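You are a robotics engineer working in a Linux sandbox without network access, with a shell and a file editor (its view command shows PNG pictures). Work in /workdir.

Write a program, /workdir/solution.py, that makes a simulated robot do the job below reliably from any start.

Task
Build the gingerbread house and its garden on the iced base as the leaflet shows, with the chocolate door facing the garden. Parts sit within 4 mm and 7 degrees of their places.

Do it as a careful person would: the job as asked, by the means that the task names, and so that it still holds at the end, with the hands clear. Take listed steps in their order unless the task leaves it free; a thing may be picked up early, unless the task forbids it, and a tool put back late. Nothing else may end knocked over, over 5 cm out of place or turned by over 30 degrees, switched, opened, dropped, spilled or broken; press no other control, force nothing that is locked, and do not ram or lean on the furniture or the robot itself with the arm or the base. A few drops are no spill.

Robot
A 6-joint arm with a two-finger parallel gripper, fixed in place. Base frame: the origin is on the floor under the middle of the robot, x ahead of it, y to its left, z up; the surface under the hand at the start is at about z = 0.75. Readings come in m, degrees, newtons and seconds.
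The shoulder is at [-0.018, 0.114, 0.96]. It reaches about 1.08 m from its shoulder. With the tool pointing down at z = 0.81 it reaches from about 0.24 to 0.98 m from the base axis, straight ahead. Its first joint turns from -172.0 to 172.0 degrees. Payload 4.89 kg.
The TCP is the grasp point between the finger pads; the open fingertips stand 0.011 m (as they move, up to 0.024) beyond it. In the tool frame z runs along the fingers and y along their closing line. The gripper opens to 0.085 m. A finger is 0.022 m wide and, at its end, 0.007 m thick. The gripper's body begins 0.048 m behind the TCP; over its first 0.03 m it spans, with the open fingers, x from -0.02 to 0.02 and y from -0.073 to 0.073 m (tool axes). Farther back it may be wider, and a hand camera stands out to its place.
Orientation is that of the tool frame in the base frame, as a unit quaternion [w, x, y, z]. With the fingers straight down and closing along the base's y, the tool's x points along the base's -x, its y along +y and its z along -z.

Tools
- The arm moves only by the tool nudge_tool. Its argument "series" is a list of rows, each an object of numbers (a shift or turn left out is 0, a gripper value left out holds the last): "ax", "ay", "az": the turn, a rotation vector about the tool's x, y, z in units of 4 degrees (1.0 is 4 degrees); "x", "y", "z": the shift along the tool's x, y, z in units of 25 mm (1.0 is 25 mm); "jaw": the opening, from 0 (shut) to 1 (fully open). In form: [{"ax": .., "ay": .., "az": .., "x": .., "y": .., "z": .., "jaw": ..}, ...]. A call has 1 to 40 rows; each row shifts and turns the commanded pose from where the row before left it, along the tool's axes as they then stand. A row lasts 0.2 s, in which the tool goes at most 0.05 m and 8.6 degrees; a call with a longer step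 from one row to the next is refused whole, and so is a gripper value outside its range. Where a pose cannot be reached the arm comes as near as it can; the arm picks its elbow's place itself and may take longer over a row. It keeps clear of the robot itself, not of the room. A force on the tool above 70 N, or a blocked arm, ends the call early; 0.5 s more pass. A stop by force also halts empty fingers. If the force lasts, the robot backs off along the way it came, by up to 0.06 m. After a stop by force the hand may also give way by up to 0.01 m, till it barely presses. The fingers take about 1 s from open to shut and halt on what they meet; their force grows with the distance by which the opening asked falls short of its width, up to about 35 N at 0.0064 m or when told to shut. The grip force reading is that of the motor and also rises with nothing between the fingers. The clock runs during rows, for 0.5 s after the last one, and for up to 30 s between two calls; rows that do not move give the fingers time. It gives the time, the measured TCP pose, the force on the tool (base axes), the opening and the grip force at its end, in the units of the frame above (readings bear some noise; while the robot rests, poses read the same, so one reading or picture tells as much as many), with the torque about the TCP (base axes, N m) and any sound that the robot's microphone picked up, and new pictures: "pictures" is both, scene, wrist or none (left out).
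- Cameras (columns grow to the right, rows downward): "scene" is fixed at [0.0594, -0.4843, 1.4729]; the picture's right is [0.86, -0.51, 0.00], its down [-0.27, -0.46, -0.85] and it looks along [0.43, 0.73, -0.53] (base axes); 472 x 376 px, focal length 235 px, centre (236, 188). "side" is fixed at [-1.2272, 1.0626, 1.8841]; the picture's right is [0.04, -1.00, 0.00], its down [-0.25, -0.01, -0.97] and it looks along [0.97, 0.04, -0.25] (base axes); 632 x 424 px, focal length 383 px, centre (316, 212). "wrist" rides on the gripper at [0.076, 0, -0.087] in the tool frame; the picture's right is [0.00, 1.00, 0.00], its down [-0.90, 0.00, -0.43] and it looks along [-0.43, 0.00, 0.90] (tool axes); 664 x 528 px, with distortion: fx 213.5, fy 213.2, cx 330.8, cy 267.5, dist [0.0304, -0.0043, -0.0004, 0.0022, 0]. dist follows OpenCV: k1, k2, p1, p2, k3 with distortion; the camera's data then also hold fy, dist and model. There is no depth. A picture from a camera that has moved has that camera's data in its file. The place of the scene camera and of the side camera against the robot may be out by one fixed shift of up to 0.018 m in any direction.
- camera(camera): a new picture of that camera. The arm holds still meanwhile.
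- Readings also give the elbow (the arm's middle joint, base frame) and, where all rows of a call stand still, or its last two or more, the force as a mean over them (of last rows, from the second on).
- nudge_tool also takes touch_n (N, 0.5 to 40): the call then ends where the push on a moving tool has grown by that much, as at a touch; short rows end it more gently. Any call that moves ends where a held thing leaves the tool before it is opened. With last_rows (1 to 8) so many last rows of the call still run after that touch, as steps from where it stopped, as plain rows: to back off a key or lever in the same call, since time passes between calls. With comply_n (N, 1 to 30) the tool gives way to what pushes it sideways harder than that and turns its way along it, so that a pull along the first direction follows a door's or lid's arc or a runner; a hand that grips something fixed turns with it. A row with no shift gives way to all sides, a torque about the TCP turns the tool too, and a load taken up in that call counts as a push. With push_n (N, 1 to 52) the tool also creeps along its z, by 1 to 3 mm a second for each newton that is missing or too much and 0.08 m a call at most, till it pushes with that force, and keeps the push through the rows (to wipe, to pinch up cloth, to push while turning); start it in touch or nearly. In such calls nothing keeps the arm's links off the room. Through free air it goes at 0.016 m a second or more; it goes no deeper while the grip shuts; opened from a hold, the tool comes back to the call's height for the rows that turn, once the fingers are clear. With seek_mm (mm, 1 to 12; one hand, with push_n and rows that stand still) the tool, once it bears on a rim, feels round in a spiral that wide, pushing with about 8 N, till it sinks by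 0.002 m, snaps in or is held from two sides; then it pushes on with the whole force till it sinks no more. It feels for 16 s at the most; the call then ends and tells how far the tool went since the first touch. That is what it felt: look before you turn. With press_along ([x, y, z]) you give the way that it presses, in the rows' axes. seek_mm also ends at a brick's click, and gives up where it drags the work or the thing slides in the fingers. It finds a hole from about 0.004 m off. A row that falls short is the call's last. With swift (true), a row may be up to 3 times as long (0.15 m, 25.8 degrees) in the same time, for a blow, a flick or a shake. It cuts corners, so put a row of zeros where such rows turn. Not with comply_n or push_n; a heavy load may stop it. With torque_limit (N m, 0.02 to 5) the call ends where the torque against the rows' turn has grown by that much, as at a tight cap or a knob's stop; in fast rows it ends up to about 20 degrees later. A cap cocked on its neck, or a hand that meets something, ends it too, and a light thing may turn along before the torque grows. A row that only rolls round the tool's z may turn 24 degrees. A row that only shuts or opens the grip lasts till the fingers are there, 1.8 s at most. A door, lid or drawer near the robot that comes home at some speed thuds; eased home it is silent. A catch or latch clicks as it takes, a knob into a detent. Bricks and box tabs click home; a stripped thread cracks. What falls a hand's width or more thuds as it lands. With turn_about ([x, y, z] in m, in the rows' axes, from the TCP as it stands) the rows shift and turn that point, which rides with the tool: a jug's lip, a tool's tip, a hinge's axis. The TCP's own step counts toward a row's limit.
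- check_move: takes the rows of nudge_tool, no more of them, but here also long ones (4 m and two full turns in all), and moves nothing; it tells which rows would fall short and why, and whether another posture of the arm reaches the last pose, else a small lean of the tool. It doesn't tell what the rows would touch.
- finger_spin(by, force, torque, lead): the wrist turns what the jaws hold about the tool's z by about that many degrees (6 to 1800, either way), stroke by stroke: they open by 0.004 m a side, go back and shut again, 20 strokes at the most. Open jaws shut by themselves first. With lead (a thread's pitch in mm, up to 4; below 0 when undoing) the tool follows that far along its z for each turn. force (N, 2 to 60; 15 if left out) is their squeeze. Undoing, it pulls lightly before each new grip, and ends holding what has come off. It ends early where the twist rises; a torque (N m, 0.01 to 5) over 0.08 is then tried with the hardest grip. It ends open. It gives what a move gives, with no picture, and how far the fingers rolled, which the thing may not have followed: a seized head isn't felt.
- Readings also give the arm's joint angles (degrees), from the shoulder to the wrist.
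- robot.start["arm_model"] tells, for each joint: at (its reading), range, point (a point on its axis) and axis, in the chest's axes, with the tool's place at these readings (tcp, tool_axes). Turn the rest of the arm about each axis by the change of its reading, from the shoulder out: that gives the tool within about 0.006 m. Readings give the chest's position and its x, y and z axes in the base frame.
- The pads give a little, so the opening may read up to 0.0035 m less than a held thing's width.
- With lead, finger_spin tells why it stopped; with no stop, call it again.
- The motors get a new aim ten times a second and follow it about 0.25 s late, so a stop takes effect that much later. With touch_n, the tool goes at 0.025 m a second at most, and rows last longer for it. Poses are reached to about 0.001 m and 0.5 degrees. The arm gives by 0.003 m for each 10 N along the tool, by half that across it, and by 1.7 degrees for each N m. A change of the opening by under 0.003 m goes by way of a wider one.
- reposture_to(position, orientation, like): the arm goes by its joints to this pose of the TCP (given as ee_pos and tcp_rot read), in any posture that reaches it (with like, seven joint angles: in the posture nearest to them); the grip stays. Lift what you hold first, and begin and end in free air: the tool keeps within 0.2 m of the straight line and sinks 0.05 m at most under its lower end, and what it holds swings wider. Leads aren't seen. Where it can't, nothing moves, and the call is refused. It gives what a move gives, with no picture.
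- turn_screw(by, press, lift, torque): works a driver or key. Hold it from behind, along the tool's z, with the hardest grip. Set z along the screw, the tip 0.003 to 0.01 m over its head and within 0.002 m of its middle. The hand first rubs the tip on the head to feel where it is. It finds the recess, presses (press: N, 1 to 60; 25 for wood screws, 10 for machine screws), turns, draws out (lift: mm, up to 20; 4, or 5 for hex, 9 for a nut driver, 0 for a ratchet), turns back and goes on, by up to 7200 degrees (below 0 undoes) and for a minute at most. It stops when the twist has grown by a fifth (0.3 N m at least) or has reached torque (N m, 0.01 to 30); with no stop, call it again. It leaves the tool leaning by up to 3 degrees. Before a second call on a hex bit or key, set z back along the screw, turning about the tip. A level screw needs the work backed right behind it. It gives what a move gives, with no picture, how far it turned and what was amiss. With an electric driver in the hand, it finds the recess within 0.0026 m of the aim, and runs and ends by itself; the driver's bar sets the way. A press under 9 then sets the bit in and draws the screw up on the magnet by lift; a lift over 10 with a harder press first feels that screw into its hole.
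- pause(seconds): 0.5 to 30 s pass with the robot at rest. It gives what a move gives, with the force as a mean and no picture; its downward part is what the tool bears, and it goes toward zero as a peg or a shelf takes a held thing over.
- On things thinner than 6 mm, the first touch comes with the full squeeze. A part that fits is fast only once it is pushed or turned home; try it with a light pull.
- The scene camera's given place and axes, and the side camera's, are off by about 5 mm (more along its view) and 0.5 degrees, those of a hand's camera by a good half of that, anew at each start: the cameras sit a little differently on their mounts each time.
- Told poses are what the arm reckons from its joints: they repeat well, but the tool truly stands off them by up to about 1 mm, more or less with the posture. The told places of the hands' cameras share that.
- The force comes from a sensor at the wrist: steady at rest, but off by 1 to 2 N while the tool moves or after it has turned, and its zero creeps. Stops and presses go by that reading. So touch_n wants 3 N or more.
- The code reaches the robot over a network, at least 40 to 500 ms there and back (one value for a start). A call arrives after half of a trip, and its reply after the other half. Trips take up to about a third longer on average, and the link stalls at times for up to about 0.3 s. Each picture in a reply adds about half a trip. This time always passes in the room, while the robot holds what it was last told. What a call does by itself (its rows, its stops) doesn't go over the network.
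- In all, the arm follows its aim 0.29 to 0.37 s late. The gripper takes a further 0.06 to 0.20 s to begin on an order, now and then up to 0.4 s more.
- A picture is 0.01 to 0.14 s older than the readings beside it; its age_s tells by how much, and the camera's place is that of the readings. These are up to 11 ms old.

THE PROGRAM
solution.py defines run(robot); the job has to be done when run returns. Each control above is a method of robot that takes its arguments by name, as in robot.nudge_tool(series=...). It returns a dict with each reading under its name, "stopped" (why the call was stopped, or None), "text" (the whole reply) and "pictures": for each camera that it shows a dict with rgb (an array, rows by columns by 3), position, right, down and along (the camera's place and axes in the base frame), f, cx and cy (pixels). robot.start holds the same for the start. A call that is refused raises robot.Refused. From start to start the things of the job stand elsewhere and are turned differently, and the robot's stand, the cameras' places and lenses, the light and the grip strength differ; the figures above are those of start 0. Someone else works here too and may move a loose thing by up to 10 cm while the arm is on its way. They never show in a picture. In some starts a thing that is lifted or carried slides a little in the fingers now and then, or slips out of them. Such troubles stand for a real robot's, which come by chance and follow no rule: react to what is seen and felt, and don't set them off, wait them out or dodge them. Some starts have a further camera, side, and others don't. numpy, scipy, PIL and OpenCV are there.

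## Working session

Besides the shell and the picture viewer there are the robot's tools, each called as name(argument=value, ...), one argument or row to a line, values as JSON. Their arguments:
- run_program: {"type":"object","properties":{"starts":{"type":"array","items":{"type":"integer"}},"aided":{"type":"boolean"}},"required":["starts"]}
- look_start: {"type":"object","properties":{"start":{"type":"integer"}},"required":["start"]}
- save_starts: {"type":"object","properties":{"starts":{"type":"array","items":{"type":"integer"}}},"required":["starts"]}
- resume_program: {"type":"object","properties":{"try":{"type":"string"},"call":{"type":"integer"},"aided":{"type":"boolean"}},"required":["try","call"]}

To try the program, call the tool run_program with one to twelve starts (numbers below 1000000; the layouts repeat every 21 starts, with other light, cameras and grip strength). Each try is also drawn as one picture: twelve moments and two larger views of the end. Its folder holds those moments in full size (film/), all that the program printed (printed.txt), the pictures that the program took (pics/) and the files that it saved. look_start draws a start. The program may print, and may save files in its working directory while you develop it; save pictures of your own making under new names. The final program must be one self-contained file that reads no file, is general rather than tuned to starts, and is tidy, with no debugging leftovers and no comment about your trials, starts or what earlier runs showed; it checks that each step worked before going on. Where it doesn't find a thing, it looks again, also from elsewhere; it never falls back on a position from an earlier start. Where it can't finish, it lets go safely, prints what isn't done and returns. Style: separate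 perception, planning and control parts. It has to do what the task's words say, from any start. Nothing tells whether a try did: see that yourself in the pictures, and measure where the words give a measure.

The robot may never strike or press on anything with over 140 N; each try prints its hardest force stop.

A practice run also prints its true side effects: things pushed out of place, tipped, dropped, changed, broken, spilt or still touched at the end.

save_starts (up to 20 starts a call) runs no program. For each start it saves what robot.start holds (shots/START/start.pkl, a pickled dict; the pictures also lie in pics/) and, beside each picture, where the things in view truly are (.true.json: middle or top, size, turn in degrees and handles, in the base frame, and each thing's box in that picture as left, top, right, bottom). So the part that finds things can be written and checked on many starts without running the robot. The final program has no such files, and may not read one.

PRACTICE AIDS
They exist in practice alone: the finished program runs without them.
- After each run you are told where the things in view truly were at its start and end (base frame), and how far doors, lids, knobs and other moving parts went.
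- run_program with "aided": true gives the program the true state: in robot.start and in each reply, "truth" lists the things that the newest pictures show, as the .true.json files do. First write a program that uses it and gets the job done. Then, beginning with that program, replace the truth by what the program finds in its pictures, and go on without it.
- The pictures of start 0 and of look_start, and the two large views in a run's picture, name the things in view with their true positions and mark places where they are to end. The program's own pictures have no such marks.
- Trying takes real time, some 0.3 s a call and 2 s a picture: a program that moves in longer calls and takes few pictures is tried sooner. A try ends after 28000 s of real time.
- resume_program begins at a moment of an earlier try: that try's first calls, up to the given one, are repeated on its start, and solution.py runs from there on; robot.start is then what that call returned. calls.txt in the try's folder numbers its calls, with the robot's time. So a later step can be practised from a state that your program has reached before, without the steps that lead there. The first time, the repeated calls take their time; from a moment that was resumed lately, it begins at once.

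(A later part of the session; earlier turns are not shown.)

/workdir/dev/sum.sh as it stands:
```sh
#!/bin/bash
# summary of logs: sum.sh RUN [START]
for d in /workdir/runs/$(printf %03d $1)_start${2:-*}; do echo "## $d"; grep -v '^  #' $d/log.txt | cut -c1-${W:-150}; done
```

```bash
cd /workdir/dev; for s in 103 104 100; do W=190 ./sum.sh 24 $s | grep -vE '^(spot|calib|search cake|   align|   register|  File|    [a-z~^])' | sed 's/  */ /g' | head -75; done
```

```text
## /workdir/runs/024_start103
===== wall
fit wall [-179.83 55.27 -18.00 -0.00 -0.00 89.89] [ 0.27 -0.17 0.00 -0.00 -0.00 -0.11] 0.924 grip 0 0.02 0.111 None
 follow 1.0 [ 0.01 -0.00 -0.01 -0.00 -0.00 0.00] 1.0 0.018
DROPPED at 10 of 19
trouble: dropped
search wall [-11.51 41.11 0.00] [-46.66 49.80 4.00 69.49 68.95 68.95] 0.878
fit wall [-46.85 50.42 4.00 69.51 68.93 68.93] [ 0.62 0.00 -0.19 0.00 -0.03 0.00] 0.944 grip 125 0.085 13.106 [ -66.50 -140.00 44.50 0.00 90.00 0.00]
 follow 0.66 [-6.56 -0.01 5.28 0.00 0.83 0.00] 0.73 8.405
 follow 0.67 [-5.81 0.00 4.44 -0.01 1.20 0.00] 0.74 7.318
fit wall [ -67.35 -139.92 44.50 -0.13 90.00 0.13] [ 0.00 0.08 -0.85 -0.16 0.00 0.00] 0.902 grip 58 0.02 13.889 [ -30.00 -140.00 -18.00 0.00 0.00 0.00]
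 follow 0.81 [ 6.09 -0.00 -5.62 0.00 2.58 0.00] 0.94 12.229
 follow 0.75 [-1.75 0.00 0.77 0.00 3.50 -0.00] 0.69 5.368
fit wall [ -30.53 -139.90 -18.00 0.00 0.00 -0.23] [-0.53 0.10 -0.00 0.00 0.00 -0.23] 0.871 grip 0 0.02 0.889 None
 follow 0.88 [-0.02 0.00 0.01 -0.00 0.01 0.00] 0.88 0.019
 follow 0.75 [ 0.02 0.00 -0.06 0.00 0.09 -0.00] 0.88 0.199
 follow 0.83 [-0.05 0.00 0.08 -0.00 -0.03 0.00] 0.83 0.138
 seated [ 0.42 -0.13 1.05 0.18 -0.09 0.15] [ 0.42 0.03 1.14 0.42 -0.30 0.95]
 inspect [-0.11 0.24 0.42 0.29 -0.21 -0.02] 0.488 0.923
===== wall
fit wall [-224.95 55.33 -18.00 0.00 0.00 89.94] [ 0.33 -0.05 0.00 0.00 -0.00 -0.06] 0.907 grip 0 0.015 6.611 None
 follow 1.0 [-0.00 -0.00 -0.01 0.00 0.00 -0.00] 1.0 0.016
 follow 1.0 [ 0.54 0.00 -1.03 -0.00 0.76 0.00] 1.0 2.333
 follow 1.0 [-0.01 0.00 0.01 -0.00 -0.02 0.00] 1.0 0.036
 seated [ 0.09 0.04 1.05 -0.07 -0.10 0.10] [ 0.09 0.15 1.16 0.09 -0.06 0.94]
 inspect [-0.32 0.31 0.70 0.12 -0.40 -0.28] 0.939 0.899
===== gable
door 1.0692321
fit gable [-274.70 55.51 -18.00 0.00 0.00 -90.07] [-0.51 0.30 0.00 -0.00 0.00 -0.07] 0.881 grip 1 0.02 0.111 None
 follow 1.0 [-0.02 -0.00 0.01 0.00 -0.02 -0.00] 1.0 0.051
DROPPED at 7 of 23
trouble: dropped
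search gable [-206.13 44.36 0.00] [-195.79 38.26 -18.00 0.00 -0.00 -77.13] 0.928
door -0.035201192
door 0.009276092
door 0.8702682
fit gable [-196.06 38.69 -18.00 0.00 -0.00 -77.14] [-0.48 -0.17 -0.00 -0.00 -0.00 -0.02] 0.905 grip 1 0.02 0.254 None
 follow 1.0 [-0.01 -0.00 0.02 0.00 -0.01 -0.00] 1.0 0.035
 follow 0.83 [ 0.05 -0.00 0.06 -0.00 -0.06 0.00] 0.83 0.118
 follow 1.0 [ 0.02 -0.00 0.06 -0.00 -0.05 -0.00] 1.0 0.116
 seated [ 0.13 -0.25 0.65 0.18 -0.11 0.23] [ 0.13 -0.07 0.74 0.13 -0.42 0.56]
 inspect [ 0.06 0.04 0.32 0.32 0.59 0.18] 0.703 0.905
real time 533.323 cpu 65.077 3.13.15 (main, Aug 5 2026, 12:25:43) [GCC 15.3.0]
## /workdir/runs/024_start104
===== wall
fit wall [-179.94 55.34 -18.00 -0.00 -0.00 89.94] [ 0.34 -0.06 0.00 -0.00 -0.00 -0.06] 0.907 grip 0 0.02 0.111 None
 follow 0.94 [ 0.01 -0.00 0.19 -0.00 -0.05 0.00] 0.94 0.253
DROPPED at 12 of 19
trouble: dropped
search wall [ 10.60 40.55 0.00] [-25.23 48.26 4.00 -69.28 69.29 -69.29] 0.887
fit wall [-25.99 49.42 4.00 -69.29 69.27 -69.27] [-1.16 -0.00 -0.76 -0.00 -0.02 0.00] 0.946 grip 85 0.085 13.111 [-64.19 85.81 62.50 35.18 -84.92 35.18]
 follow 0.72 [-5.43 0.00 5.76 0.00 0.31 -0.00] 0.8 7.877
 follow 0.62 [-5.01 0.00 5.18 0.00 0.45 0.00] 0.67 7.166
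fit wall [-62.01 85.63 62.50 34.87 -85.01 34.87] [ 0.00 -1.67 -1.42 -0.39 -0.00 -0.00] 0.927 grip 10 0.02 13.389 [ -30.00 -140.00 -18.00 0.00 0.00 0.00]
 follow 0.92 [-0.56 -0.00 0.48 0.00 0.57 -0.00] 0.92 1.192
 follow 0.67 [-1.72 0.00 1.18 -0.00 3.17 0.00] 0.75 4.957
fit wall [ -28.27 -140.09 -18.00 0.00 0.00 0.08] [ 1.73 -0.09 -0.00 0.00 0.00 0.08] 0.911 grip 0 0.02 0.889 None
 follow 0.93 [ 0.04 0.00 0.09 0.00 -0.19 -0.00] 0.93 0.343
 follow 1.0 [ 0.01 0.00 -0.07 0.00 -0.14 -0.00] 1.0 0.273
 follow 0.64 [-0.28 0.00 -0.10 0.00 0.96 -0.00] 0.91 1.414
 seated [ 0.64 0.60 9.39 -0.06 -0.28 -0.14] [ 0.64 0.45 9.69 0.64 0.75 9.10]
 follow 0.73 [-0.24 -0.00 -0.33 0.00 0.47 -0.00] 0.87 0.897
 follow 0.82 [-0.24 -0.00 -0.07 0.00 0.09 -0.00] 0.82 0.217
 seated [ 0.86 -0.75 1.47 0.25 -0.00 0.34] [ 0.86 -0.38 1.47 0.86 -1.12 1.47]
 inspect [ 0.16 0.01 0.13 0.53 0.14 -0.07] 0.432 0.934
===== wall
fit wall [-224.94 55.49 -18.00 -0.00 -0.00 89.92] [ 0.49 -0.06 0.00 -0.00 -0.00 -0.08] 0.9 grip 0 0.015 6.611 None
 follow 1.0 [-0.02 0.00 0.04 -0.00 0.04 -0.00] 1.0 0.078
 follow 0.75 [ 0.35 -0.00 -0.53 -0.00 0.36 0.00] 1.0 1.193
 follow 1.0 [-0.10 0.00 0.23 -0.00 -0.24 0.00] 1.0 0.61
 seated [ 0.42 -0.02 1.50 -0.03 -0.04 -0.08] [ 0.42 -0.11 1.54 0.42 0.07 1.45]
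 inspect [ 0.03 -0.06 0.40 -0.12 -0.20 -0.22] 0.407 0.827
===== gable
door 0.9983458
fit gable [-275.13 54.96 -18.00 -0.00 0.00 -90.07] [ 0.04 -0.13 0.00 -0.00 0.00 -0.07] 0.97 grip 1 0.02 0.111 None
 follow 0.75 [ 0.21 -0.00 -0.92 0.00 -0.18 -0.00] 1.0 1.05
DROPPED at 11 of 23
trouble: dropped
search gable [-98.67 18.49 0.00] [-140.14 8.69 4.00 -79.07 51.13 -51.13] 0.89
fit gable [-140.29 8.86 4.00 -79.05 51.18 -51.18] [-0.21 0.00 -0.06 -0.00 0.07 -0.00] 0.788 grip 106 0.02 15.697 [ -35.71 -54.29 4.80 -41.77 100.84 -100.84]
 follow 0.2 [ 0.09 0.01 0.94 0.00 -7.23 0.02] 0.55 15.016
 follow 0.18 [-1.78 0.01 6.82 0.00 -5.33 0.00] 0.3 16.193
trouble: it slipped out of the fingers
search gable [ -0.52 -111.09 0.00] [-39.40 -86.98 4.00 78.11 53.25 53.25] 0.853
fit gable [-39.75 -87.03 4.00 78.11 53.24 53.24] [-0.18 -0.00 -0.30 -0.00 -0.01 -0.00] 0.852 grip 132 0.025 13.705 [ 330.00 -140.00 -18.00 0.00 0.00 45.00]
 follow 0.29 [ 0.59 -0.02 1.52 0.03 -7.89 -0.02] 0.7 16.346
 follow 0.26 [ -0.45 -0.00 1.17 0.00 -16.60 0.00] 0.36 34.795
trouble: there is no way there
trouble: there is no way there
trouble: there is no way there
trouble: there is no way there
trouble: there is no way there
trouble: there is no way there
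trouble: there is no way there
trouble: there is no way there
trouble: there is no way there
trouble: there is no way there
trouble: there is no way there
FAILED it would not go into its place
Traceback (most recent call last):
<run_path>.Trouble: there is no way there

real time 648.713 cpu 88.677 3.13.15 (main, Aug 5 2026, 12:25:43) [GCC 15.3.0]
## /workdir/runs/024_start100
===== wall
fit wall [-179.50 55.96 -18.00 0.00 -0.00 89.84] [ 0.96 -0.50 0.00 -0.00 -0.00 -0.16] 0.86 grip 0 0.02 0.111 None
 follow 0.94 [-0.02 0.00 -0.00 -0.00 0.05 0.00] 0.94 0.068
DROPPED at 15 of 18
trouble: dropped
search wall [ 36.32 35.37 0.00] [ 0.99 43.87 4.00 69.33 69.21 69.21] 0.901
fit wall [ 0.72 45.10 4.00 69.41 69.09 69.09] [ 1.23 0.00 -0.28 0.00 -0.16 0.00] 0.9 grip 129 0.085 13.11 [ -66.50 -140.00 44.50 0.00 90.00 0.00]
 follow 0.3 [-7.05 -0.00 5.71 0.01 5.00 -0.01] 0.63 9.755
 follow 0.09 [-6.30 0.00 -4.29 0.00 -3.21 0.00] 0.72 12.61
fit wall [ -64.65 -134.28 44.50 0.48 90.00 -0.48] [ 0.00 5.72 1.85 0.61 0.00 0.00] 0.766 grip 58 0.02 13.889 [ -30.00 -140.00 -18.00 0.00 0.00 0.00]
fit wall [ -64.57 -131.51 44.50 0.69 90.00 -0.69] [ 0.00 2.77 0.05 0.27 -0.00 0.00] 0.766 grip 58 0.02 13.896 [ -30.00 -140.00 -18.00 0.00 0.00 0.00]
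trouble: the fingers did not get hold of it
fit wall [ -63.04 -123.35 44.50 1.28 89.99 -1.28] [-0.00 8.18 1.40 0.76 0.00 -0.00] 0.263 grip 59 0.02 14.101 [ -30.00 -140.00 -18.00 0.00 0.00 0.00]
trouble: it is not where it was
search wall [ -29.90 -117.80 0.00] [ -65.84 -108.80 4.00 -69.06 69.62 -69.62] 0.899
fit wall [ -65.76 -107.48 4.00 -69.04 69.66 -69.66] [-1.32 -0.00 0.07 -0.00 0.05 0.00] 0.945 grip 85 0.085 13.106 [ 6.50 -140.00 44.50 -0.00 -90.00 -0.00]
trouble: the fingers did not get hold of it
fit wall [ -66.09 -107.40 4.00 -69.07 69.62 -69.62] [-0.08 0.00 -0.33 0.00 -0.06 -0.00] 0.847 grip 107 0.085 13.105 [ 6.50 -140.00 44.50 -0.00 -90.00 -0.00]
 follow 0.51 [-0.41 -0.00 0.52 -0.00 -0.12 0.00] 0.48 0.722
trouble: it slipped out of the fingers
search wall [ -30.08 -117.11 0.00] [ -66.60 -108.27 4.00 -69.27 69.30 -69.30] 0.92
fit wall [ -66.92 -108.33 4.00 -69.45 69.02 -69.02] [ 0.07 -0.00 -0.32 -0.00 -0.38 0.00] 0.954 grip 67 0.085 13.111 [ -66.50 -140.00 44.50 0.00 90.00 0.00]
 follow 0.59 [-2.01 -0.00 7.67 -0.00 -3.29 0.00] 0.65 9.34
 follow 0.67 [-2.13 -0.00 7.87 -0.00 -3.22 0.00] 0.7 9.539
fit wall [ -64.26 -139.22 44.50 -1.25 89.99 1.25] [ 0.00 0.78 2.24 -1.60 -0.00 0.00] 0.254 grip 59 0.02 14.111 [ -30.00 -140.00 -18.00 0.00 0.00 0.00]
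trouble: it is not where it was
search wall [-65.54 -75.42 0.00] [-58.02 -64.47 65.79 129.04 7.45 -24.03] 0.325
search wall [198.92 -49.72 0.00] [ 219.94 -18.94 51.16 -23.98 -120.49 52.52] 0.252
search wall [ 251.28 73.05 0.00] [ 221.94 96.77 31.98 92.82 71.06 91.38] 0.258
search wall [ 169.66 153.43 0.00] [ 130.32 129.47 59.52 88.78 53.77 86.73] 0.279
search wall [ 20.86 -84.82 0.00] [ 35.76 -52.31 17.03 -42.05 -78.86 53.17] 0.285
search wall [-221.45 -16.08 0.00] [-202.34 -28.48 107.13 51.24 -149.32 42.71] 0.292
trouble: the arm was stopped on its way
search wall [-197.15 113.84 0.00] [-126.64 81.75 -16.09 54.25 -60.27 -79.18] 0.798
FAILED there is no room to grip it
real time 793.708 cpu 190.818 3.13.15 (main, Aug 5 2026, 12:25:43) [GCC 15.3.0]
```

```bash
cd /workdir && ls && wc -l src/* && cat src/00* src/10_geometry.py src/20_kit.py
```

```text
__pycache__
dev
pics
runs
shots
solution.py
src
start0
  249 src/10_geometry.py
  235 src/20_kit.py
  237 src/30_perception.py
  260 src/35_parts.py
  249 src/40_planning.py
   97 src/50_control.py
  281 src/60_job.py
   43 src/90_debug.py
 1651 total
"""Builds the gingerbread house and its garden on the iced base.

Parts: geometry, kit model, perception, planning, control, job.
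Poses are 4x4 matrices, lengths are metres and angles degrees.  The kit frame has its origin in the
middle of the iced top, z up, and the garden on its -y side.
"""
from dataclasses import dataclass, field, replace
from functools import cached_property, lru_cache
from itertools import pairwise, product

import cv2
import numpy as np
from scipy.ndimage import binary_fill_holes, gaussian_filter1d, maximum_filter1d
from scipy.optimize import least_squares
from scipy.spatial.transform import Rotation

MM = 0.001


# ======================================================================================== geometry

def shift(x=0.0, y=0.0, z=0.0):
    T = np.eye(4)
    T[:3, 3] = x, y, z
    return T


def turn(x=0.0, y=0.0, z=0.0):
    """The pose that turns by this rotation vector."""
    T = np.eye(4)
    T[:3, :3] = cv2.Rodrigues(np.radians([x, y, z]))[0]
    return T


def step(v):
    """The pose for six numbers: a shift in millimetres and a rotation vector."""
    return shift(*np.multiply(v[:3], MM)) @ turn(*v[3:])


def steps(rows):
    """The poses for many such rows at once."""
    poses = np.tile(np.eye(4), (len(rows), 1, 1))
    poses[:, :3, :3] = Rotation.from_rotvec(rows[:, 3:], degrees=True).as_matrix()
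    poses[:, :3, 3] = rows[:, :3] * MM
    return poses


def rotvec(T):
    return Rotation.from_matrix(T[:3, :3]).as_rotvec(degrees=True)


def inv(T):
    return np.linalg.inv(T)


def apply(T, points):
    """The points as one pose, or each of a stack of poses, places them."""
    return np.asarray(points) @ T[..., :3, :3].swapaxes(-1, -2) + (T[:3, 3] if T.ndim == 2 else T[:, None, :3, 3])


def unit(v):
    return v / (np.linalg.norm(v, axis=-1, keepdims=True) + 1e-12)


def wrap(angle, around=0.0):
    return (angle - around + 180.0) % 360.0 - 180.0 + around


def bearing(v):
    return float(np.degrees(np.arctan2(v[1], v[0])))


def swing(a, b):
    """The shortest turn that takes direction a to direction b."""
    axis = np.cross(a, b) + [1e-9, 0, 0]
    return turn(*axis / np.linalg.norm(axis) * angle_between(a, b))


def angle_between(a, b):
    return float(np.degrees(np.arctan2(np.linalg.norm(np.cross(a, b)), np.dot(a, b))))


def apart(a, b):
    """How far two poses are from each other: distance and angle."""
    return np.linalg.norm(a[:3, 3] - b[:3, 3]), np.linalg.norm(rotvec(inv(a) @ b))


def cross2(a, b):
    return a[..., 0] * b[..., 1] - a[..., 1] * b[..., 0]


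def grid(*axes):
    """Every combination of the values, one to a row."""
    return np.stack(np.meshgrid(*axes, indexing="ij"), -1).reshape(-1, len(axes))


def between(a, b, count):
    return a + (b - a) * np.arange(1, count + 1)[:, None] / (count + 1)


class Prism:
    """An outline (x, z) drawn out from y = near to y = far, all in millimetres, set at `frame`."""

    def __init__(self, outline, near, far, frame=np.eye(4)):
        corners = np.array(outline, float) * MM
        if cross2(corners, np.roll(corners, -1, 0)).sum() < 0:
            corners = corners[::-1]
        self.corners, self.sides = corners, np.roll(corners, -1, 0) - corners
        self.near, self.far = near * MM, far * MM
        self.frame, self.into = frame, inv(frame)
        self.vertices = self.lift(corners, [self.near, self.far])

    def lift(self, flat, depths):
        return apply(self.frame, np.vstack([np.insert(flat, 1, y, axis=1) for y in depths]))

    def covers(self, q):
        """Whether the points (x, z) lie within the outline."""
        a, d = self.corners - q[:, None], self.sides
        straddles = (a[..., 1] > 0) != (a[..., 1] + d[:, 1] > 0)
        return (straddles & (cross2(a, d) * d[:, 1] > 0)).sum(1) % 2 == 1

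    def blocks(self, points, eye):
        """Whether the prism lies between each point and the eye."""
        p = apply(self.into, points)
        d = apply(self.into, eye) - p
        t = (np.array([self.near, self.far]) - p[:, 1:2]) / (d[:, 1:2] + 1e-12)
        t0, t1 = np.maximum(t.min(1), 0), np.minimum(t.max(1), 1)
        start, way = (p + t0[:, None] * d)[:, ::2], ((t1 - t0)[:, None] * d)[:, None, ::2]
        a = self.corners - start[:, None]
        det = cross2(way, self.sides) + 1e-18
        s, u = cross2(a, self.sides) / det, cross2(a, way) / det
        return (t1 > t0) & (((s > 0) & (s < 1) & (u >= 0) & (u < 1)).any(1) | self.covers(start))

    def skin(self, spacing=3 * MM):
        """Points all over the surface."""
        cover = lambda a, b: np.linspace(a, b, int(np.linalg.norm(b - a) / spacing) + 2)
        rim = np.vstack([cover(a, a + side) for a, side in zip(self.corners, self.sides)])
        face = grid(*map(cover, self.corners.min(0), self.corners.max(0)))
        return np.vstack([self.lift(rim, cover(self.near, self.far)),
                          self.lift(face[self.covers(face)], [self.near, self.far])])

    def patches(self, spacing):
        """Patches that cover the surface: their middles, and their normals times their areas."""
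        spread = lambda a, b: np.linspace(a, b, 2 * int(np.linalg.norm(b - a) / spacing) + 3)[1::2]
        face = grid(*map(spread, self.corners.min(0), self.corners.max(0)))
        face, area = face[self.covers(face)], cross2(self.corners, self.sides).sum() / 2
        pieces = [(self.lift(face, [y]), [0, side * area, 0]) for y, side in ((self.near, -1), (self.far, 1))]
        pieces += [(self.lift(spread(a, a + (x, z)), spread(self.near, self.far)), np.multiply([z, 0, -x], self.far - self.near))
                   for a, (x, z) in zip(self.corners, self.sides)]
        return np.array([(point, self.frame[:3, :3] @ normal / len(points)) for points, normal in pieces for point in points])

    @cached_property
    def edges(self):
        """Samples on the edges: points, directions, and the normals of the two faces that meet there."""
        n = len(self.corners)
        normals = np.insert(unit(self.sides[:, ::-1] * [1, -1]), 1, 0, axis=1) @ self.frame[:3, :3].T
        near, far, axis = self.vertices[:n], self.vertices[n:], self.frame[:3, 1]
        rows = []
        for i in range(n):
            for a, b, other, least in ((near[i], near[(i + 1) % n], -axis, 1), (far[i], far[(i + 1) % n], axis, 1),
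                                       (near[i], far[i], normals[i - 1], 4)):
                count = max(least, int(np.linalg.norm(b - a) / (3 * MM)))
                rows += [(point, unit(b - a), normals[i], other) for point in between(a, b, count)]
        return np.array(rows).transpose(1, 0, 2)

    def contours(self, eye, grazing):
        """The edge samples that face the eye: points, directions, outward normals, and which are on the rim."""
        points, along, first, second = self.edges
        a, b = ((unit(eye - points) * normal).sum(1) for normal in (first, second))
        rim = (a > 0) != (b > 0)
        keep = rim | ((np.minimum(a, b) > grazing) & ((first * second).sum(1) < 0.8))
        return points[keep], along[keep], unit(first + second)[keep], rim[keep]


class Ball:
    """A ball around the origin, with the methods of a prism."""

    def __init__(self, diameter):
        self.radius = diameter / 2 * MM
        self.vertices = self.skin(self.radius / 2)

    def blocks(self, points, eye):
        way = unit(eye - points)
        t = -(points * way).sum(1)
        return (t > 0) & (np.linalg.norm(points + t[:, None] * way, axis=1) < self.radius)

    def skin(self, spacing=3 * MM):
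        count = int(4 * np.pi * (self.radius / spacing) ** 2)
        z, angle = np.linspace(-1, 1, count), np.arange(count) * np.pi * (3 - np.sqrt(5))
        return self.radius * np.c_[np.sqrt(1 - z * z) * np.cos(angle), np.sqrt(1 - z * z) * np.sin(angle), z]

    def contours(self, eye, grazing):
        sine, facing = self.radius / np.linalg.norm(eye), swing([0, 0, 1], unit(eye))
        out = apply(facing, np.insert(np.array(ring(0, 0, 2, 48)) * np.sqrt(1 - sine ** 2), 2, sine, axis=1))
        return self.radius * out, unit(np.cross(eye, out)), out, np.ones(len(out), bool)


class Shape:
    """A rigid thing made of prisms and balls; the `rough` ones are too inexact to give contours."""

    def __init__(self, *exact, rough=()):
        self.exact, self.solids = exact, [*exact, *rough]

    @cached_property
    def skin(self):
        return np.vstack([solid.skin() for solid in self.solids])

    @cached_property
    def middle(self):
        return shift(*(self.skin.min(0) + self.skin.max(0)) / 2)

    @cached_property
    def size(self):
        return np.ptp(self.skin, axis=0).max()

    def contours(self, eye, grazing=0.2):
        return [np.concatenate(column) for column in zip(*(solid.contours(eye, grazing) for solid in self.exact))]


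class Tracing(Shape):
    """Contour samples as one picture showed them; they hold as long as the point of view changes little."""

    def __init__(self, columns):
        super().__init__()
        self.columns = columns

    def contours(self, eye, grazing=None):
        return self.columns


LYING = np.eye(4)[[0, 2, 1, 3]]      # frame of a prism with outline (x, y), drawn along z
SIDEWAYS = np.eye(4)[[1, 0, 2, 3]]   # frame of a prism with outline (y, z), drawn along x


def mirrored(half):
    return list(half) + [(-x, z) for x, z in reversed(half) if x]


def oblong(x, y, width, length):
    return [(x + i * width / 2, y + j * length / 2) for i, j in ((-1, -1), (1, -1), (1, 1), (-1, 1))]


def ring(x, y, diameter, count=24):
    angles = np.arange(count) * 2 * np.pi / count
    return [(x + diameter / 2 * np.cos(a), y + diameter / 2 * np.sin(a)) for a in angles]


def block(x, y, width, length, bottom, top):
    return Prism(oblong(x, y, width, length), bottom, top, LYING)


# ======================================================================================== the hand

FULL_OPENING = 0.085
CAMERA_BODY = Shape(Prism([(37, -145), (37, -120), (62, -92), (91, -78), (106, -112)], -18, 18))
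WRIST_JOINT, WRIST_LENGTH = Ball(130).skin(8 * MM), 0.242
DOWN = turn(y=180)


def hand(x, y, z, heading, lean=0.0):
    """A tool pose.  The camera looks toward `heading`; `lean` swings the fingers that way."""
    return shift(x, y, z) @ turn(z=heading) @ turn(y=-lean) @ DOWN


def heading_of(tool):
    return bearing(-(inv(swing([0, 0, -1], tool[:3, 2])) @ tool)[:3, 0])


def withdrawn(tool, distance):
    """The tool pose from which the fingers come to a grip, and to which they leave it."""
    return shift(z=distance) @ tool if abs(tool[2, 1]) < 0.1 else tool @ shift(z=-distance)


def fingertip(opening):
    """How far the fingertips stand beyond the TCP."""
    return np.sqrt(0.0575 ** 2 - (opening / 2 - 0.0057) ** 2) - 0.033


@lru_cache(None)
def gripper(opening):
    """The gripper's shape in the tool frame."""
    h, t = opening / 2 / MM, fingertip(opening) / MM
    knuckle = np.interp(opening, [0, 0.04, 0.085], [55, 61, 62]), np.interp(opening, [0, 0.085], [-63, -87])
    finger = [(h, t), (h + 8, t), (h + 14, t - 22), (h + 15, t - 37), (h, t - 37)]
    joint = [(h, t - 37), (h + 20, t - 37), (h + 32, t - 47), (knuckle[0] + 7, knuckle[1] + 3),
             (knuckle[0] + 5, knuckle[1] - 7), (20, -90), (7, -78), (h, t - 50)]
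    link = [(h + 1, t - 40), (h + 14, t - 40), (20, -78), (7, -78)]
    prisms = [Prism(ring(0, 0, 78, 12), -190, -66, LYING), block(0, 0, 38, 36, -66, -50),
              block(-48, 0, 21, 44, -135, -85)]
    for side in (-1, 1):
        for outline, half in ((finger, 11), (joint, 14), (link, 19.5)):
            prisms.append(Prism([(side * y, z) for y, z in outline], -half, half, SIDEWAYS))
    return Shape(*prisms)


@dataclass(frozen=True)
class Pinch:
    """How the fingers close on a part.  Lengths are in millimetres."""
    width: float         # of the part there
    loosest: float       # the opening to ask for first
    tightest: float      # the least that may be asked without crushing it
    firm: float          # the grip force, in newtons, that holds it well

    def opening(self, play):
        return round(min((self.width + play) * MM, FULL_OPENING), 4)


@dataclass(eq=False)
class Grip:
    """A way to hold a part."""
    tool: np.ndarray     # in the part's frame
    pinch: Pinch
    cost: float
    final: bool          # whether the part can be set into its place with it


def grip_at(frame, pinch, heading, lean=0, aside=0, depth=0, cost=0.0, final=False):
    """The grip from the frame's +z side whose fingertips end `depth` millimetres past its origin."""
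    reach = shift(aside * MM, 0, depth * MM - fingertip(pinch.width * MM))
    return Grip(frame @ hand(0, 0, 0, heading, lean) @ reach, pinch, cost, final)


# ======================================================================================= kit model

BASE_HEIGHT = 0.776                      # of the iced top over the floor, roughly
BOARD, TABLE = -18 * MM, -26 * MM        # in the kit frame
ROOM_WALL = 0.44                         # its x in the kit frame
PITCH = 38.0                             # of the roof
BALL_RADIUS, STICK = 12 * MM, 50 * MM    # of a cake pop; the stick is counted from the ball's middle

BASE = Shape(block(0, 0, 240, 250, -18, 0))
BASE_SLOTS = [oblong(side * x, y, width, length) for side in (-1, 1)
              for x, y, width, length in ((43, 40, 9.1, 126.6), (86, -50, 21.6, 9.1), (62, -103, 61.6, 9.1))]
BASE_HOLES = [ring(side * 36, -58, 6.8, 8) for side in (-1, 1)]
BASE_PATH = [ring(0, -28 - 24 * k, 15.9, 16) for k in range(4)]
RACKS = -180, -225, -275, -325, 180, 225, 275, 320
SOCKETS = np.array([(220, -50, -16), (280, -50, -16), (-36, -58, -12), (36, -58, -12)]) * MM
FIXTURES = Shape(block(250, -50, 100, 28, -18, -4),
                 *[block(x, y, 8, 6, -18, -4) for x in (205, 295) for y in (-139, -121)],
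                 *[block(x + side * 7, 55, 5, 50, -18, -7) for x in RACKS for side in (-1, 1)])
LEAFLET = Shape(Prism([(158, -26), (250, 245), (420, 245), (420, -26)], -300, 300, SIDEWAYS))

UPRIGHT, POP_LYING = np.eye(4), turn(y=-79.6)
FLAT, ON_END = [turn(x=90), turn(x=-90)], [turn(y=90), turn(y=-90)]


@dataclass(eq=False)
class Kind:
    """A kind of part.  Lengths are in millimetres."""
    name: str
    shape: Shape
    tint: tuple          # its shares of red and green under white light
    grips: list
    stances: list        # how it can rest on a level surface
    lead_in: float       # the way that it goes into its place
    foot: tuple          # a point that has to meet its place exactly, and so has its mirror image
    stray: tuple = (4, 2, 0.5, 0.3, 0.3, 1.5)    # how it may be off where it stands: shifts and turns in its own axes
    slide: tuple = (4, 0.05, 4, 0.05, 5, 0.05)   # how it may move in the fingers, in the tool's axes

    @property
    def feet(self):
        return np.multiply(self.foot, [[1, 1, 1], [-1, -1, 1]]) * MM


def on_slope(down, up):
    """The point of a gable that is `down` its slope from the apex and `up` off that slope."""
    c, s = np.cos(np.radians(PITCH)), np.sin(np.radians(PITCH))
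    return down * c + up * s, 101 - down * s + up * c


def plate(name, half_outline, tint, faces, tips, edges, stances=(), **more):
    """A flat biscuit.  It is set into its place by its faces, with the fingertips at height `tips`.  Fallen over, it
    is taken by its `edges`, each given as a point (x, z), the closing line's angle to z there, and the pinch."""
    shape = Shape(Prism(mirrored(half_outline), -4, 4))
    grips = [grip_at(shift(z=tips * MM), faces, heading, final=True) for heading in (0, 180)]
    for way, depth, heading in grid(np.arange(0, 360, 22.5), (30, 20), (0, 180)):
        frame = shape.middle @ turn(y=way)
        points = apply(inv(frame), shape.skin)
        rim = points[np.abs(points[:, 0]) < 11 * MM, 2].max() / MM
        grips.append(grip_at(frame, faces, heading, depth=depth - rim, cost=7 - depth / 5))
    for rank, ((x, z), way, pinch) in enumerate(edges):
        for face, side, lean, bite, heading in grid((0, 180), (1, -1)[:1 + bool(x)], (-48, -38, 0, 38, 48), (6.3, 4.8, 3.3), (0, 180)):
            if bite > 4 or not lean:
                frame = turn(z=face) @ shift(side * x * MM, 0, z * MM) @ turn(y=side * way) @ turn(x=90) @ shift(z=(4 - bite) * MM)
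                grips.append(grip_at(frame, pinch, heading, lean, -11 * np.sign(lean), cost=1 + rank + 4 * (6.3 - bite)))
    return Kind(name, shape, tint, grips, [UPRIGHT, *stances, *FLAT], **more)


def pop_grips(pinch):
    """Grips on the ball.  A lying pop has to be taken aslant from behind, so that it can be stood up."""
    lying = inv(POP_LYING)
    return [*[grip_at(lying, pinch, 180 + off, lean, 4, 7.5, abs(off) / 14 + abs(lean + 42) / 10, True)
              for off, lean in grid((-24, -12, 0, 12, 24), (-36, -44, -52))],
            *[grip_at(lying, pinch, heading + off, 0, aside, 9, abs(off) / 12 + abs(aside) / 2)
              for heading, off, aside in grid((0, 180), range(-45, 46, 15), (-6, 0, 6))],
            *[grip_at(UPRIGHT, pinch, heading, 0, 0, 9, final=True) for heading in range(0, 360, 30)]]


GINGER = 0.51, 0.305
STURDY, FRAIL = Pinch(8, 4.5, 4.5, 4), Pinch(8, 7.3, 7.3, 1.6)
WALL = plate("wall", [(61, 0), (62.5, 1.5), (62.5, 73), (50, 73), (47.7, 70), (47.7, 38), (38.3, 38), (38.3, 70), (36, 73)],
             GINGER, STURDY, 55, [((x, 36.5), 0, Pinch(73, 70.5, 68.5, 7)) for x in (24, 0, 56)], ON_END,
             lead_in=12, foot=(61, 0, 0))
GABLE = plate("gable", [(36, 0), (38.3, 3), (38.3, 28), (47.7, 28), (47.7, 3), (50, 0), (62.5, 0), (62.5, 52.2),
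                        on_slope(53.6, 0), on_slope(53.6, 8), on_slope(51, 11), on_slope(43, 11), on_slope(40.4, 8),
                        on_slope(40.4, 0), (0, 101)],
              GINGER, STURDY, 75, [(on_slope(47, 7.5), 90 + PITCH, Pinch(13.3, 10, 9, 8))], lead_in=62, foot=(43, 0, 0))
TREE = plate("tree", [(10, 0), (10, 18), (26, 18), (13, 39.5), (20, 39.5), (8, 60), (14, 60), (0, 82)],
             (0.25, 0.475), FRAIL, 55,
             [((0, z), 90, Pinch(width, width - 1, width - 3, 2.5)) for z, width in ((39.5, 40), (60, 28), (18, 52))],
             lead_in=12, foot=(10, 0, 0))
FENCE = plate("fence", [(28.5, 0), (30, 1.5), (30, 38.5), (24, 45), (18, 38.5), (18, 28), (14, 28), (14, 38.5), (8, 45),
                        (2, 38.5), (2, 28)],
              (0.445, 0.355), FRAIL, 25,
              [((0, 27), 90, Pinch(60, 59, 57, 2.5)), ((0, 14), 90, Pinch(60, 59, 57, 2.5)),
               *[((x, 22.5), 0, Pinch(45, 44, 42, 2.5)) for x in (0, 16)]], lead_in=12, foot=(29, 0, 0))
PLATES = WALL, GABLE, TREE, FENCE
ROOF = Kind("roof panel", Shape(block(0, 0, 92, 136, 0, 8), rough=[Prism(ring(0, 0, 22, 12), 8, 28, LYING)]), GINGER,
            [grip_at(shift(z=11 * MM), Pinch(22, 19, 19, 3), heading, final=heading % 180 == 90)
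             for heading in range(0, 360, 45)],
            [UPRIGHT], lead_in=11, foot=(0, 43, 0), stray=(4, 4, 0.7, 0.3, 0.3, 3), slide=(3, 0.5, 3, 2, 5, 5))
CANDY = Kind("candy stick", Shape(Prism(ring(0, 0, 12), -65, 65)), (0.6, 0.19),
             [grip_at(shift(y=along * MM), Pinch(12, 10.3, 9.9, 1.5), heading, depth=2.5, cost=abs(along) / 8,
                      final=abs(along) <= 30) for along, heading in grid((0, -15, 15, -30, 30, -55, 55), (90, 270))],
             [UPRIGHT], lead_in=4, foot=(0, 20, -6), stray=(4, 4, 0.7, 0.3, 0.01, 3), slide=(6, 0.2, 3, 0.01, 5, 0.5))
POP = Kind("cake pop", Shape(Ball(24), Prism(ring(0, 0, 6, 16), -50, -11, LYING)), (0.42, 0.26),
           pop_grips(Pinch(23.2, 22.3, 20.7, 0.9)), [POP_LYING], lead_in=12, foot=(0, 0, -50),
           stray=(1.5, 1.5, 0.6, 2, 2, 0.01), slide=(4, 0.3, 4, 0.01, 0.01, 0.01))
BALL = replace(POP, shape=Shape(POP.shape.solids[0]))


def stands(pose):
    return angle_between(pose[:3, 2], [0, 0, 1]) < 3


def settled(kind, pose):
    """A pose as seen, evened out by what is known of how such a part rests."""
    if kind is POP:
        socket = min(SOCKETS, key=lambda socket: np.linalg.norm(pose[:3, 3] - socket))
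        if np.linalg.norm(pose[:3, 3] - socket - [0, 0, STICK]) < 10 * MM:
            return shift(*socket) @ swing([0, 0, 1], pose[:3, 3] - socket) @ shift(z=STICK)
        pose = pose @ turn(z=bearing(pose[2]))
    if kind is CANDY:
        pose = pose @ turn(y=bearing(pose[2, [2, 0]]))
    middle = shift(*(pose @ kind.shape.middle)[:3, 3])
    for stance in kind.stances:
        up = pose[:3, :3] @ stance[2, :3]
        even = middle @ swing(up, [0, 0, 1]) @ inv(middle) @ pose
        gap = min(apply(even, kind.shape.skin)[:, 2].min() - np.array([TABLE, BOARD, 0]), key=abs)
        if angle_between(up, [0, 0, 1]) < 4 and abs(gap) < 1.5 * MM:
            return shift(z=-gap) @ even
    return pose


@dataclass(eq=False)
class Part:
    """A part, where it is thought to be, and the poses on the base in which it would sit right."""
    kind: Kind
    pose: np.ndarray
    seats: list
    missing: bool = False        # then its pose only tells where to look first
    seated: bool = False
    tries: int = 0               # to get it into its place
    failed: list = field(default_factory=list)   # the grips that did not hold it


def leaflet():
    """The parts in the order of building.  Their first poses only tell where to look for them."""
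    def at(x, y, z, yaw=0):
        return shift(x * MM, y * MM, z * MM) @ turn(z=yaw)

    def spun(seat, count=2):
        return [seat @ turn(z=360 * k / count) for k in range(count)]

    racks, sides = iter(at(x, 55, -18, 90) for x in RACKS), (1, -1)
    eave, height = on_slope(47, 0)
    return [*[Part(WALL, next(racks), spun(at(43 * side, 40, -12, 90))) for side in sides],
            Part(GABLE, next(racks), [at(0, -3, 0)]), Part(GABLE, next(racks), spun(at(0, 83, 0))),
            *[Part(ROOF, at(x, -110, -18), spun(at(eave * side, 40, height) @ turn(y=PITCH * side)))
              for x, side in zip((-195, -320), sides)],
            Part(CANDY, at(250, -130, -6, 90), spun(at(0, 40, 109.5))),
            *[Part(TREE, next(racks), spun(at(-86 * side, -50, -12))) for side in sides],
            *[Part(POP, at(200, -100, 0), spun(at(-36 * side, -58, 38), 24), missing=True) for side in sides],
            *[Part(FENCE, next(racks), spun(at(-62 * side, -103, -12))) for side in sides]]cat: 'src/00*': No such file or directory
```

```bash
cd /workdir && cat src/30_perception.py
```

```text
# ====================================================================================== perception

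CAMERA_MOUNT = shift(0.076, 0, -0.087) @ turn(y=-25.5) @ turn(z=90)


@dataclass
class Rig:
    """What is calibrated: the kit frame in the robot's frame, the camera on the tool, and its white balance."""
    kit: np.ndarray = field(default_factory=lambda: shift(z=BASE_HEIGHT))
    mount: np.ndarray = field(default_factory=CAMERA_MOUNT.copy)
    gain: np.ndarray = field(default_factory=lambda: np.ones(3))


def reading_pose(reply):
    """The tool's pose in the robot's frame; the wrist camera's axes, where given, are the finer reading."""
    T = shift(*reply["ee_pos"])
    picture = (reply.get("pictures") or {}).get("wrist")
    if picture:
        axes = np.array([picture[k] for k in ("right", "down", "along")]).T
        T[:3, :3] = Rotation.from_matrix(axes).as_matrix() @ CAMERA_MOUNT[:3, :3].T
    else:
        T[:3, :3] = Rotation.from_quat(np.roll(reply["tcp_rot"], -1)).as_matrix()
    return T


class Shot:
    """A wrist picture.  `told` is the tool's pose by the arm's reckoning, `tool` the best estimate of it."""

    def __init__(self, reply, rig):
        picture = reply["pictures"]["wrist"]
        self.rgb = (np.asarray(picture["rgb"]) * rig.gain).astype(np.float32)
        self.focal = np.array([picture["f"], picture.get("fy", picture["f"])])
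        self.centre = np.array([picture["cx"], picture["cy"]])
        self.distortion = np.asarray(picture.get("dist", np.zeros(5)), float)
        self.tool = self.told = inv(rig.kit) @ reading_pose(reply)
        self.mount, self.gripper = rig.mount, gripper(round(reply["width"], 4))

    @property
    def camera(self):
        return self.tool @ self.mount

    @property
    def eye(self):
        return self.camera[:3, 3]

    def project(self, points, camera=None):
        q = apply(inv(self.camera if camera is None else camera), points)
        depth = np.maximum(q[..., 2], 0.3 * np.abs(q[..., :2]).max(-1) + 1e-6)
        x, y = q[..., 0] / depth, q[..., 1] / depth
        k1, k2, p1, p2, k3 = self.distortion
        r = np.minimum(x * x + y * y, 4.5)
        gain = 1 + r * (k1 + r * (k2 + r * k3))
        return np.stack([x * gain + 2 * p1 * x * y + p2 * (r + 2 * x * x),
                         y * gain + 2 * p2 * x * y + p1 * (r + 2 * y * y)], -1) * self.focal + self.centre

    def rays(self, pixels):
        """Unit directions of view through the pixels."""
        flat = (np.reshape(pixels, (-1, 1, 2)) - self.centre) / self.focal
        flat = cv2.undistortPoints(flat, np.eye(3), self.distortion)[:, 0]
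        return unit(np.c_[flat, np.ones(len(flat))]) @ self.camera[:3, :3].T

    def sample(self, pixels, image=None, smooth=cv2.INTER_LINEAR):
        spots = np.asarray(pixels, np.float32)
        values = cv2.remap(self.rgb if image is None else image, spots.reshape(-1, spots.shape[-2], 2), None, smooth,
                           borderMode=cv2.BORDER_REPLICATE)
        return values.reshape(spots.shape[:-1] + values.shape[2:])

    def framed(self, pixels, margin=5):
        return ((pixels > margin) & (pixels < np.array(self.rgb.shape[1::-1]) - 1 - margin)).all(-1)

    def ground(self, pixels, level):
        """Where the rays through the pixels meet a level plane; far away if they don't."""
        rays = self.rays(pixels)
        return self.eye + rays * (level - self.eye[2]) / np.minimum(rays[:, 2:], -0.01)

    def mask(self, things=(), margin=3):
        """The pixels that the gripper and the things, given as (shape, pose), may cover."""
        mask = np.zeros(self.rgb.shape[:2], np.uint8)
        for shape, at in [(self.gripper, self.tool), *things]:
            for solid in shape.solids:
                pixels = self.project(apply(at, solid.vertices))
                if self.framed(pixels, -100).any():
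                    cv2.fillConvexPoly(mask, cv2.convexHull(np.round(pixels).astype(np.int32)), 1)
        return cv2.dilate(mask, np.ones((2 * margin + 1,) * 2, np.uint8))

    def sees(self, points, things=()):
        """Which points show in the picture, past the gripper and the things."""
        seen = self.framed(self.project(points))
        for shape, at in [(self.gripper, self.tool), *things]:
            local, eye = apply(inv(at), points), apply(inv(at), self.eye)
            for solid in shape.solids:
                if seen.any():
                    seen[seen] = ~solid.blocks(local[seen], eye)
        return seen

    def normals(self, points, along):
        """Pixels of edge samples, and unit normals of the edges in the picture."""
        pixels = self.project(points)
        tangent = unit(self.project(points + along * 0.1 * MM) - pixels)
        return pixels, tangent[..., ::-1] * [-1, 1]

    def find_edges(self, pixels, normals, reach, rising=False):
        """Where the clearest edge lies along each normal, and how strong it is."""
        steps = np.arange(-reach - 2, reach + 2.01, 0.25)
        line = pixels[:, None] + normals[:, None] * steps[:, None]
        tangent = (normals[:, ::-1] * [1, -1])[:, None]
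        profile = np.mean([self.sample(line + k * tangent, smooth=cv2.INTER_CUBIC) for k in (-1, 0, 1)], 0)
        slope = 4 * gaussian_filter1d(profile, 2, axis=1, order=1)
        strength = slope.mean(2) if rising else np.sqrt((slope ** 2).mean(2))
        peaks = (strength[:, 1:-1] >= strength[:, :-2]) & (strength[:, 1:-1] > strength[:, 2:])
        merit = peaks * strength[:, 1:-1] * (np.abs(steps[1:-1]) <= reach) / (1 + (steps[1:-1] / reach) ** 2)
        rows, i = np.arange(len(pixels)), merit.argmax(1) + 1
        a, b, c = (strength[rows, i + k] for k in (-1, 0, 1))
        offset = steps[i] + 0.25 * np.clip((a - c) / (2 * (a - 2 * b + c) - 1e-9), -1, 1)
        return pixels + normals * offset[:, None], np.where(merit.max(1) > 0, b, 0)

    def top_view(self, level, things=()):
        """The picture laid out on a level plane: the cells' places, their colours, and which are in plain view."""
        axis = np.arange(-0.55, 0.55, CELL)
        x, y = np.meshgrid(axis + self.tool[0, 3], axis + self.tool[1, 3])
        places = np.dstack([x, y, np.full_like(x, level)])
        pixels = self.project(places)
        seen = self.framed(pixels) & (self.sample(pixels, self.mask(things), cv2.INTER_NEAREST) == 0)
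        return places, self.sample(pixels), seen


CELL = 2.5 * MM      # of top views


def match_pattern(places, evidence, outlines, half):
    """The level pose at which the outlines best match the evidence of a top view, and the match (0 to 1)."""
    noise = np.random.default_rng(0).normal(0, 0.01, evidence.shape)
    evidence = (cv2.GaussianBlur(evidence, (0, 0), 1.5) + noise).astype(np.float32)
    best = None, 0.0
    for yaw in range(0, 360, 3):
        pattern = np.zeros((2 * half + 1,) * 2, np.float32)
        for outline in outlines:
            corners = np.array(outline) * MM @ turn(z=yaw)[:2, :2].T / CELL + half
            cv2.fillPoly(pattern, [np.round(corners * 16).astype(np.int32)], 1.0, shift=4)
        match = cv2.matchTemplate(evidence, cv2.GaussianBlur(pattern, (0, 0), 1.5), cv2.TM_CCOEFF_NORMED)
        _, score, _, (column, row) = cv2.minMaxLoc(match)
        if score > best[1]:
            best = shift(*places[row + half, column + half]) @ turn(z=yaw), score
    return best


def solve(misfit, start, spread, softness):
    """Robust least squares on pixel misfits, with each unknown held toward zero by its spread."""
    def residuals(v):
        r = misfit(v)
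        return np.r_[np.sign(r) * softness * np.sqrt(np.log1p((r / softness) ** 2)), v / spread]

    return least_squares(residuals, start, x_scale=spread, max_nfev=25).x


# ------------------------------------------------------------------------------------ the iced base

def base_edges():
    """Samples on the edges of the iced top: points, directions, and normals toward the icing."""
    rows = []
    rims = [(o, 0, 1) for o in BASE_SLOTS + BASE_HOLES] + [(o, 0.8, 1) for o in BASE_PATH]
    for outline, height, sign in rims + [(oblong(0, 0, 240.2, 250.2), 0, -1)]:
        corners = np.c_[outline, np.full(len(outline), height)] * MM
        for a, b in zip(corners, np.roll(corners, -1, 0)):
            count, along = max(1, int(np.linalg.norm(b - a) / (4 * MM))), unit(b - a)
            rows += [(point, along, sign * np.cross(along, [0, 0, 1])) for point in between(a, b, count)]
    return np.array(rows).transpose(1, 0, 2)


BASE_EDGES = base_edges()


def match_base(shot, base, reach, things=()):
    """Edge points of the iced top, the pixels where they were found, their normals, and the share of the
    visible ones that were found."""
    points, along, toward_icing = BASE_EDGES
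    on_rim = np.abs(points).max(1) > 0.12
    side_shows = ((apply(inv(base), shot.eye) - points) * toward_icing).sum(1) < 0
    seen = shot.sees(apply(base, points), things) & ~(on_rim & side_shows)
    if seen.sum() < 10:
        return points[:0], np.zeros((0, 2)), np.zeros((0, 2)), 0.0
    placed = apply(base, points[seen])
    pixels, normals = shot.normals(placed, along[seen] @ base[:3, :3].T)
    icing = shot.project(placed + toward_icing[seen] @ base[:3, :3].T * 0.1 * MM) - pixels
    normals *= np.sign((icing * normals).sum(1))[:, None]
    found, strength = shot.find_edges(pixels, normals, reach, rising=True)
    good = strength > 4
    return points[seen][good], found[good], normals[good], good.mean()


def spot_base(shot):
    """A rough pose of the iced base from its pattern of slots, and how well that matched (0 to 1)."""
    places, colours, seen = shot.top_view(0.0)
    grey = colours.min(2)
    around = cv2.morphologyEx(grey, cv2.MORPH_CLOSE, np.ones((9, 9), np.uint8))
    dark = np.clip((around - grey) / (around + 20), 0, 0.4) * seen
    on_white = np.clip(around / np.percentile(around[seen], 98), 0, 1) ** 2
    return match_pattern(places, dark * on_white, BASE_SLOTS + BASE_HOLES + BASE_PATH, 55)


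def register(shot, base, reaches=(4, 2, 1.5), slack=1.5, twist=0.15, things=()):
    """The base's pose as this shot shows it near the given one, and the number of edge points that bear it out."""
    v = np.zeros(6)
    for reach in reaches:
        points, found, normals, _ = match_base(shot, base @ step(v), reach, things)
        if len(points) < 30:
            return base, 0
        misfit = lambda v: ((shot.project(apply(base @ step(v), points)) - found) * normals).sum(1)
        v = solve(misfit, v, np.array([slack] * 3 + [min(twist, 0.3)] * 2 + [twist]), reach / 4)
    return base @ step(v), int((np.abs(misfit(v)) < 0.7).sum())


def calibrate(shots, rig):
    """A better rig from several shots of the base, and the share of the base's edges that bear it out."""
    def unpack(v):
        cameras = [shot.tool @ step(v[10 + 6 * i:16 + 6 * i]) @ CAMERA_MOUNT @ step(v[4:10])
                   for i, shot in enumerate(shots)]
        return step([*v[:3], 0, 0, v[3]]), cameras

    def misfit(v):
        base, cameras = unpack(v)
        return np.concatenate([((shot.project(apply(base, points), camera) - found) * normals).sum(1)
                               for shot, camera, (points, found, normals, _) in zip(shots, cameras, matches)])

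    own = [register(shot, np.eye(4), (10, 6, 3, 2), 20, 3)[0] for shot in shots]
    matches = [match_base(shot, base, 2) for shot, base in zip(shots, own)]
    if min(len(match[0]) for match in matches) < 30:
        return rig, 0.0
    spread = np.array([50, 50, 20, 10] + [6] * 3 + [0.6] * 3 + ([0.3] * 3 + [0.05] * 3) * len(shots))
    v = solve(misfit, solve(misfit, 0 * spread, spread, 5.0), spread, 0.5)
    share = (np.abs(misfit(v)) < 0.7).mean() * np.mean([match[3] for match in matches])
    spots = grid(np.arange(-100, 101, 20), np.arange(-80, 121, 20), [0]) * MM
    icing = [shot.sample(shot.project(p[shot.sees(p)])) for shot, p in zip(shots, (apply(b, spots) for b in own))]
    gain = rig.gain * 170 / np.median(np.vstack(icing), 0)
    return Rig(rig.kit @ unpack(v)[0], CAMERA_MOUNT @ step(v[4:10]), gain), share
```

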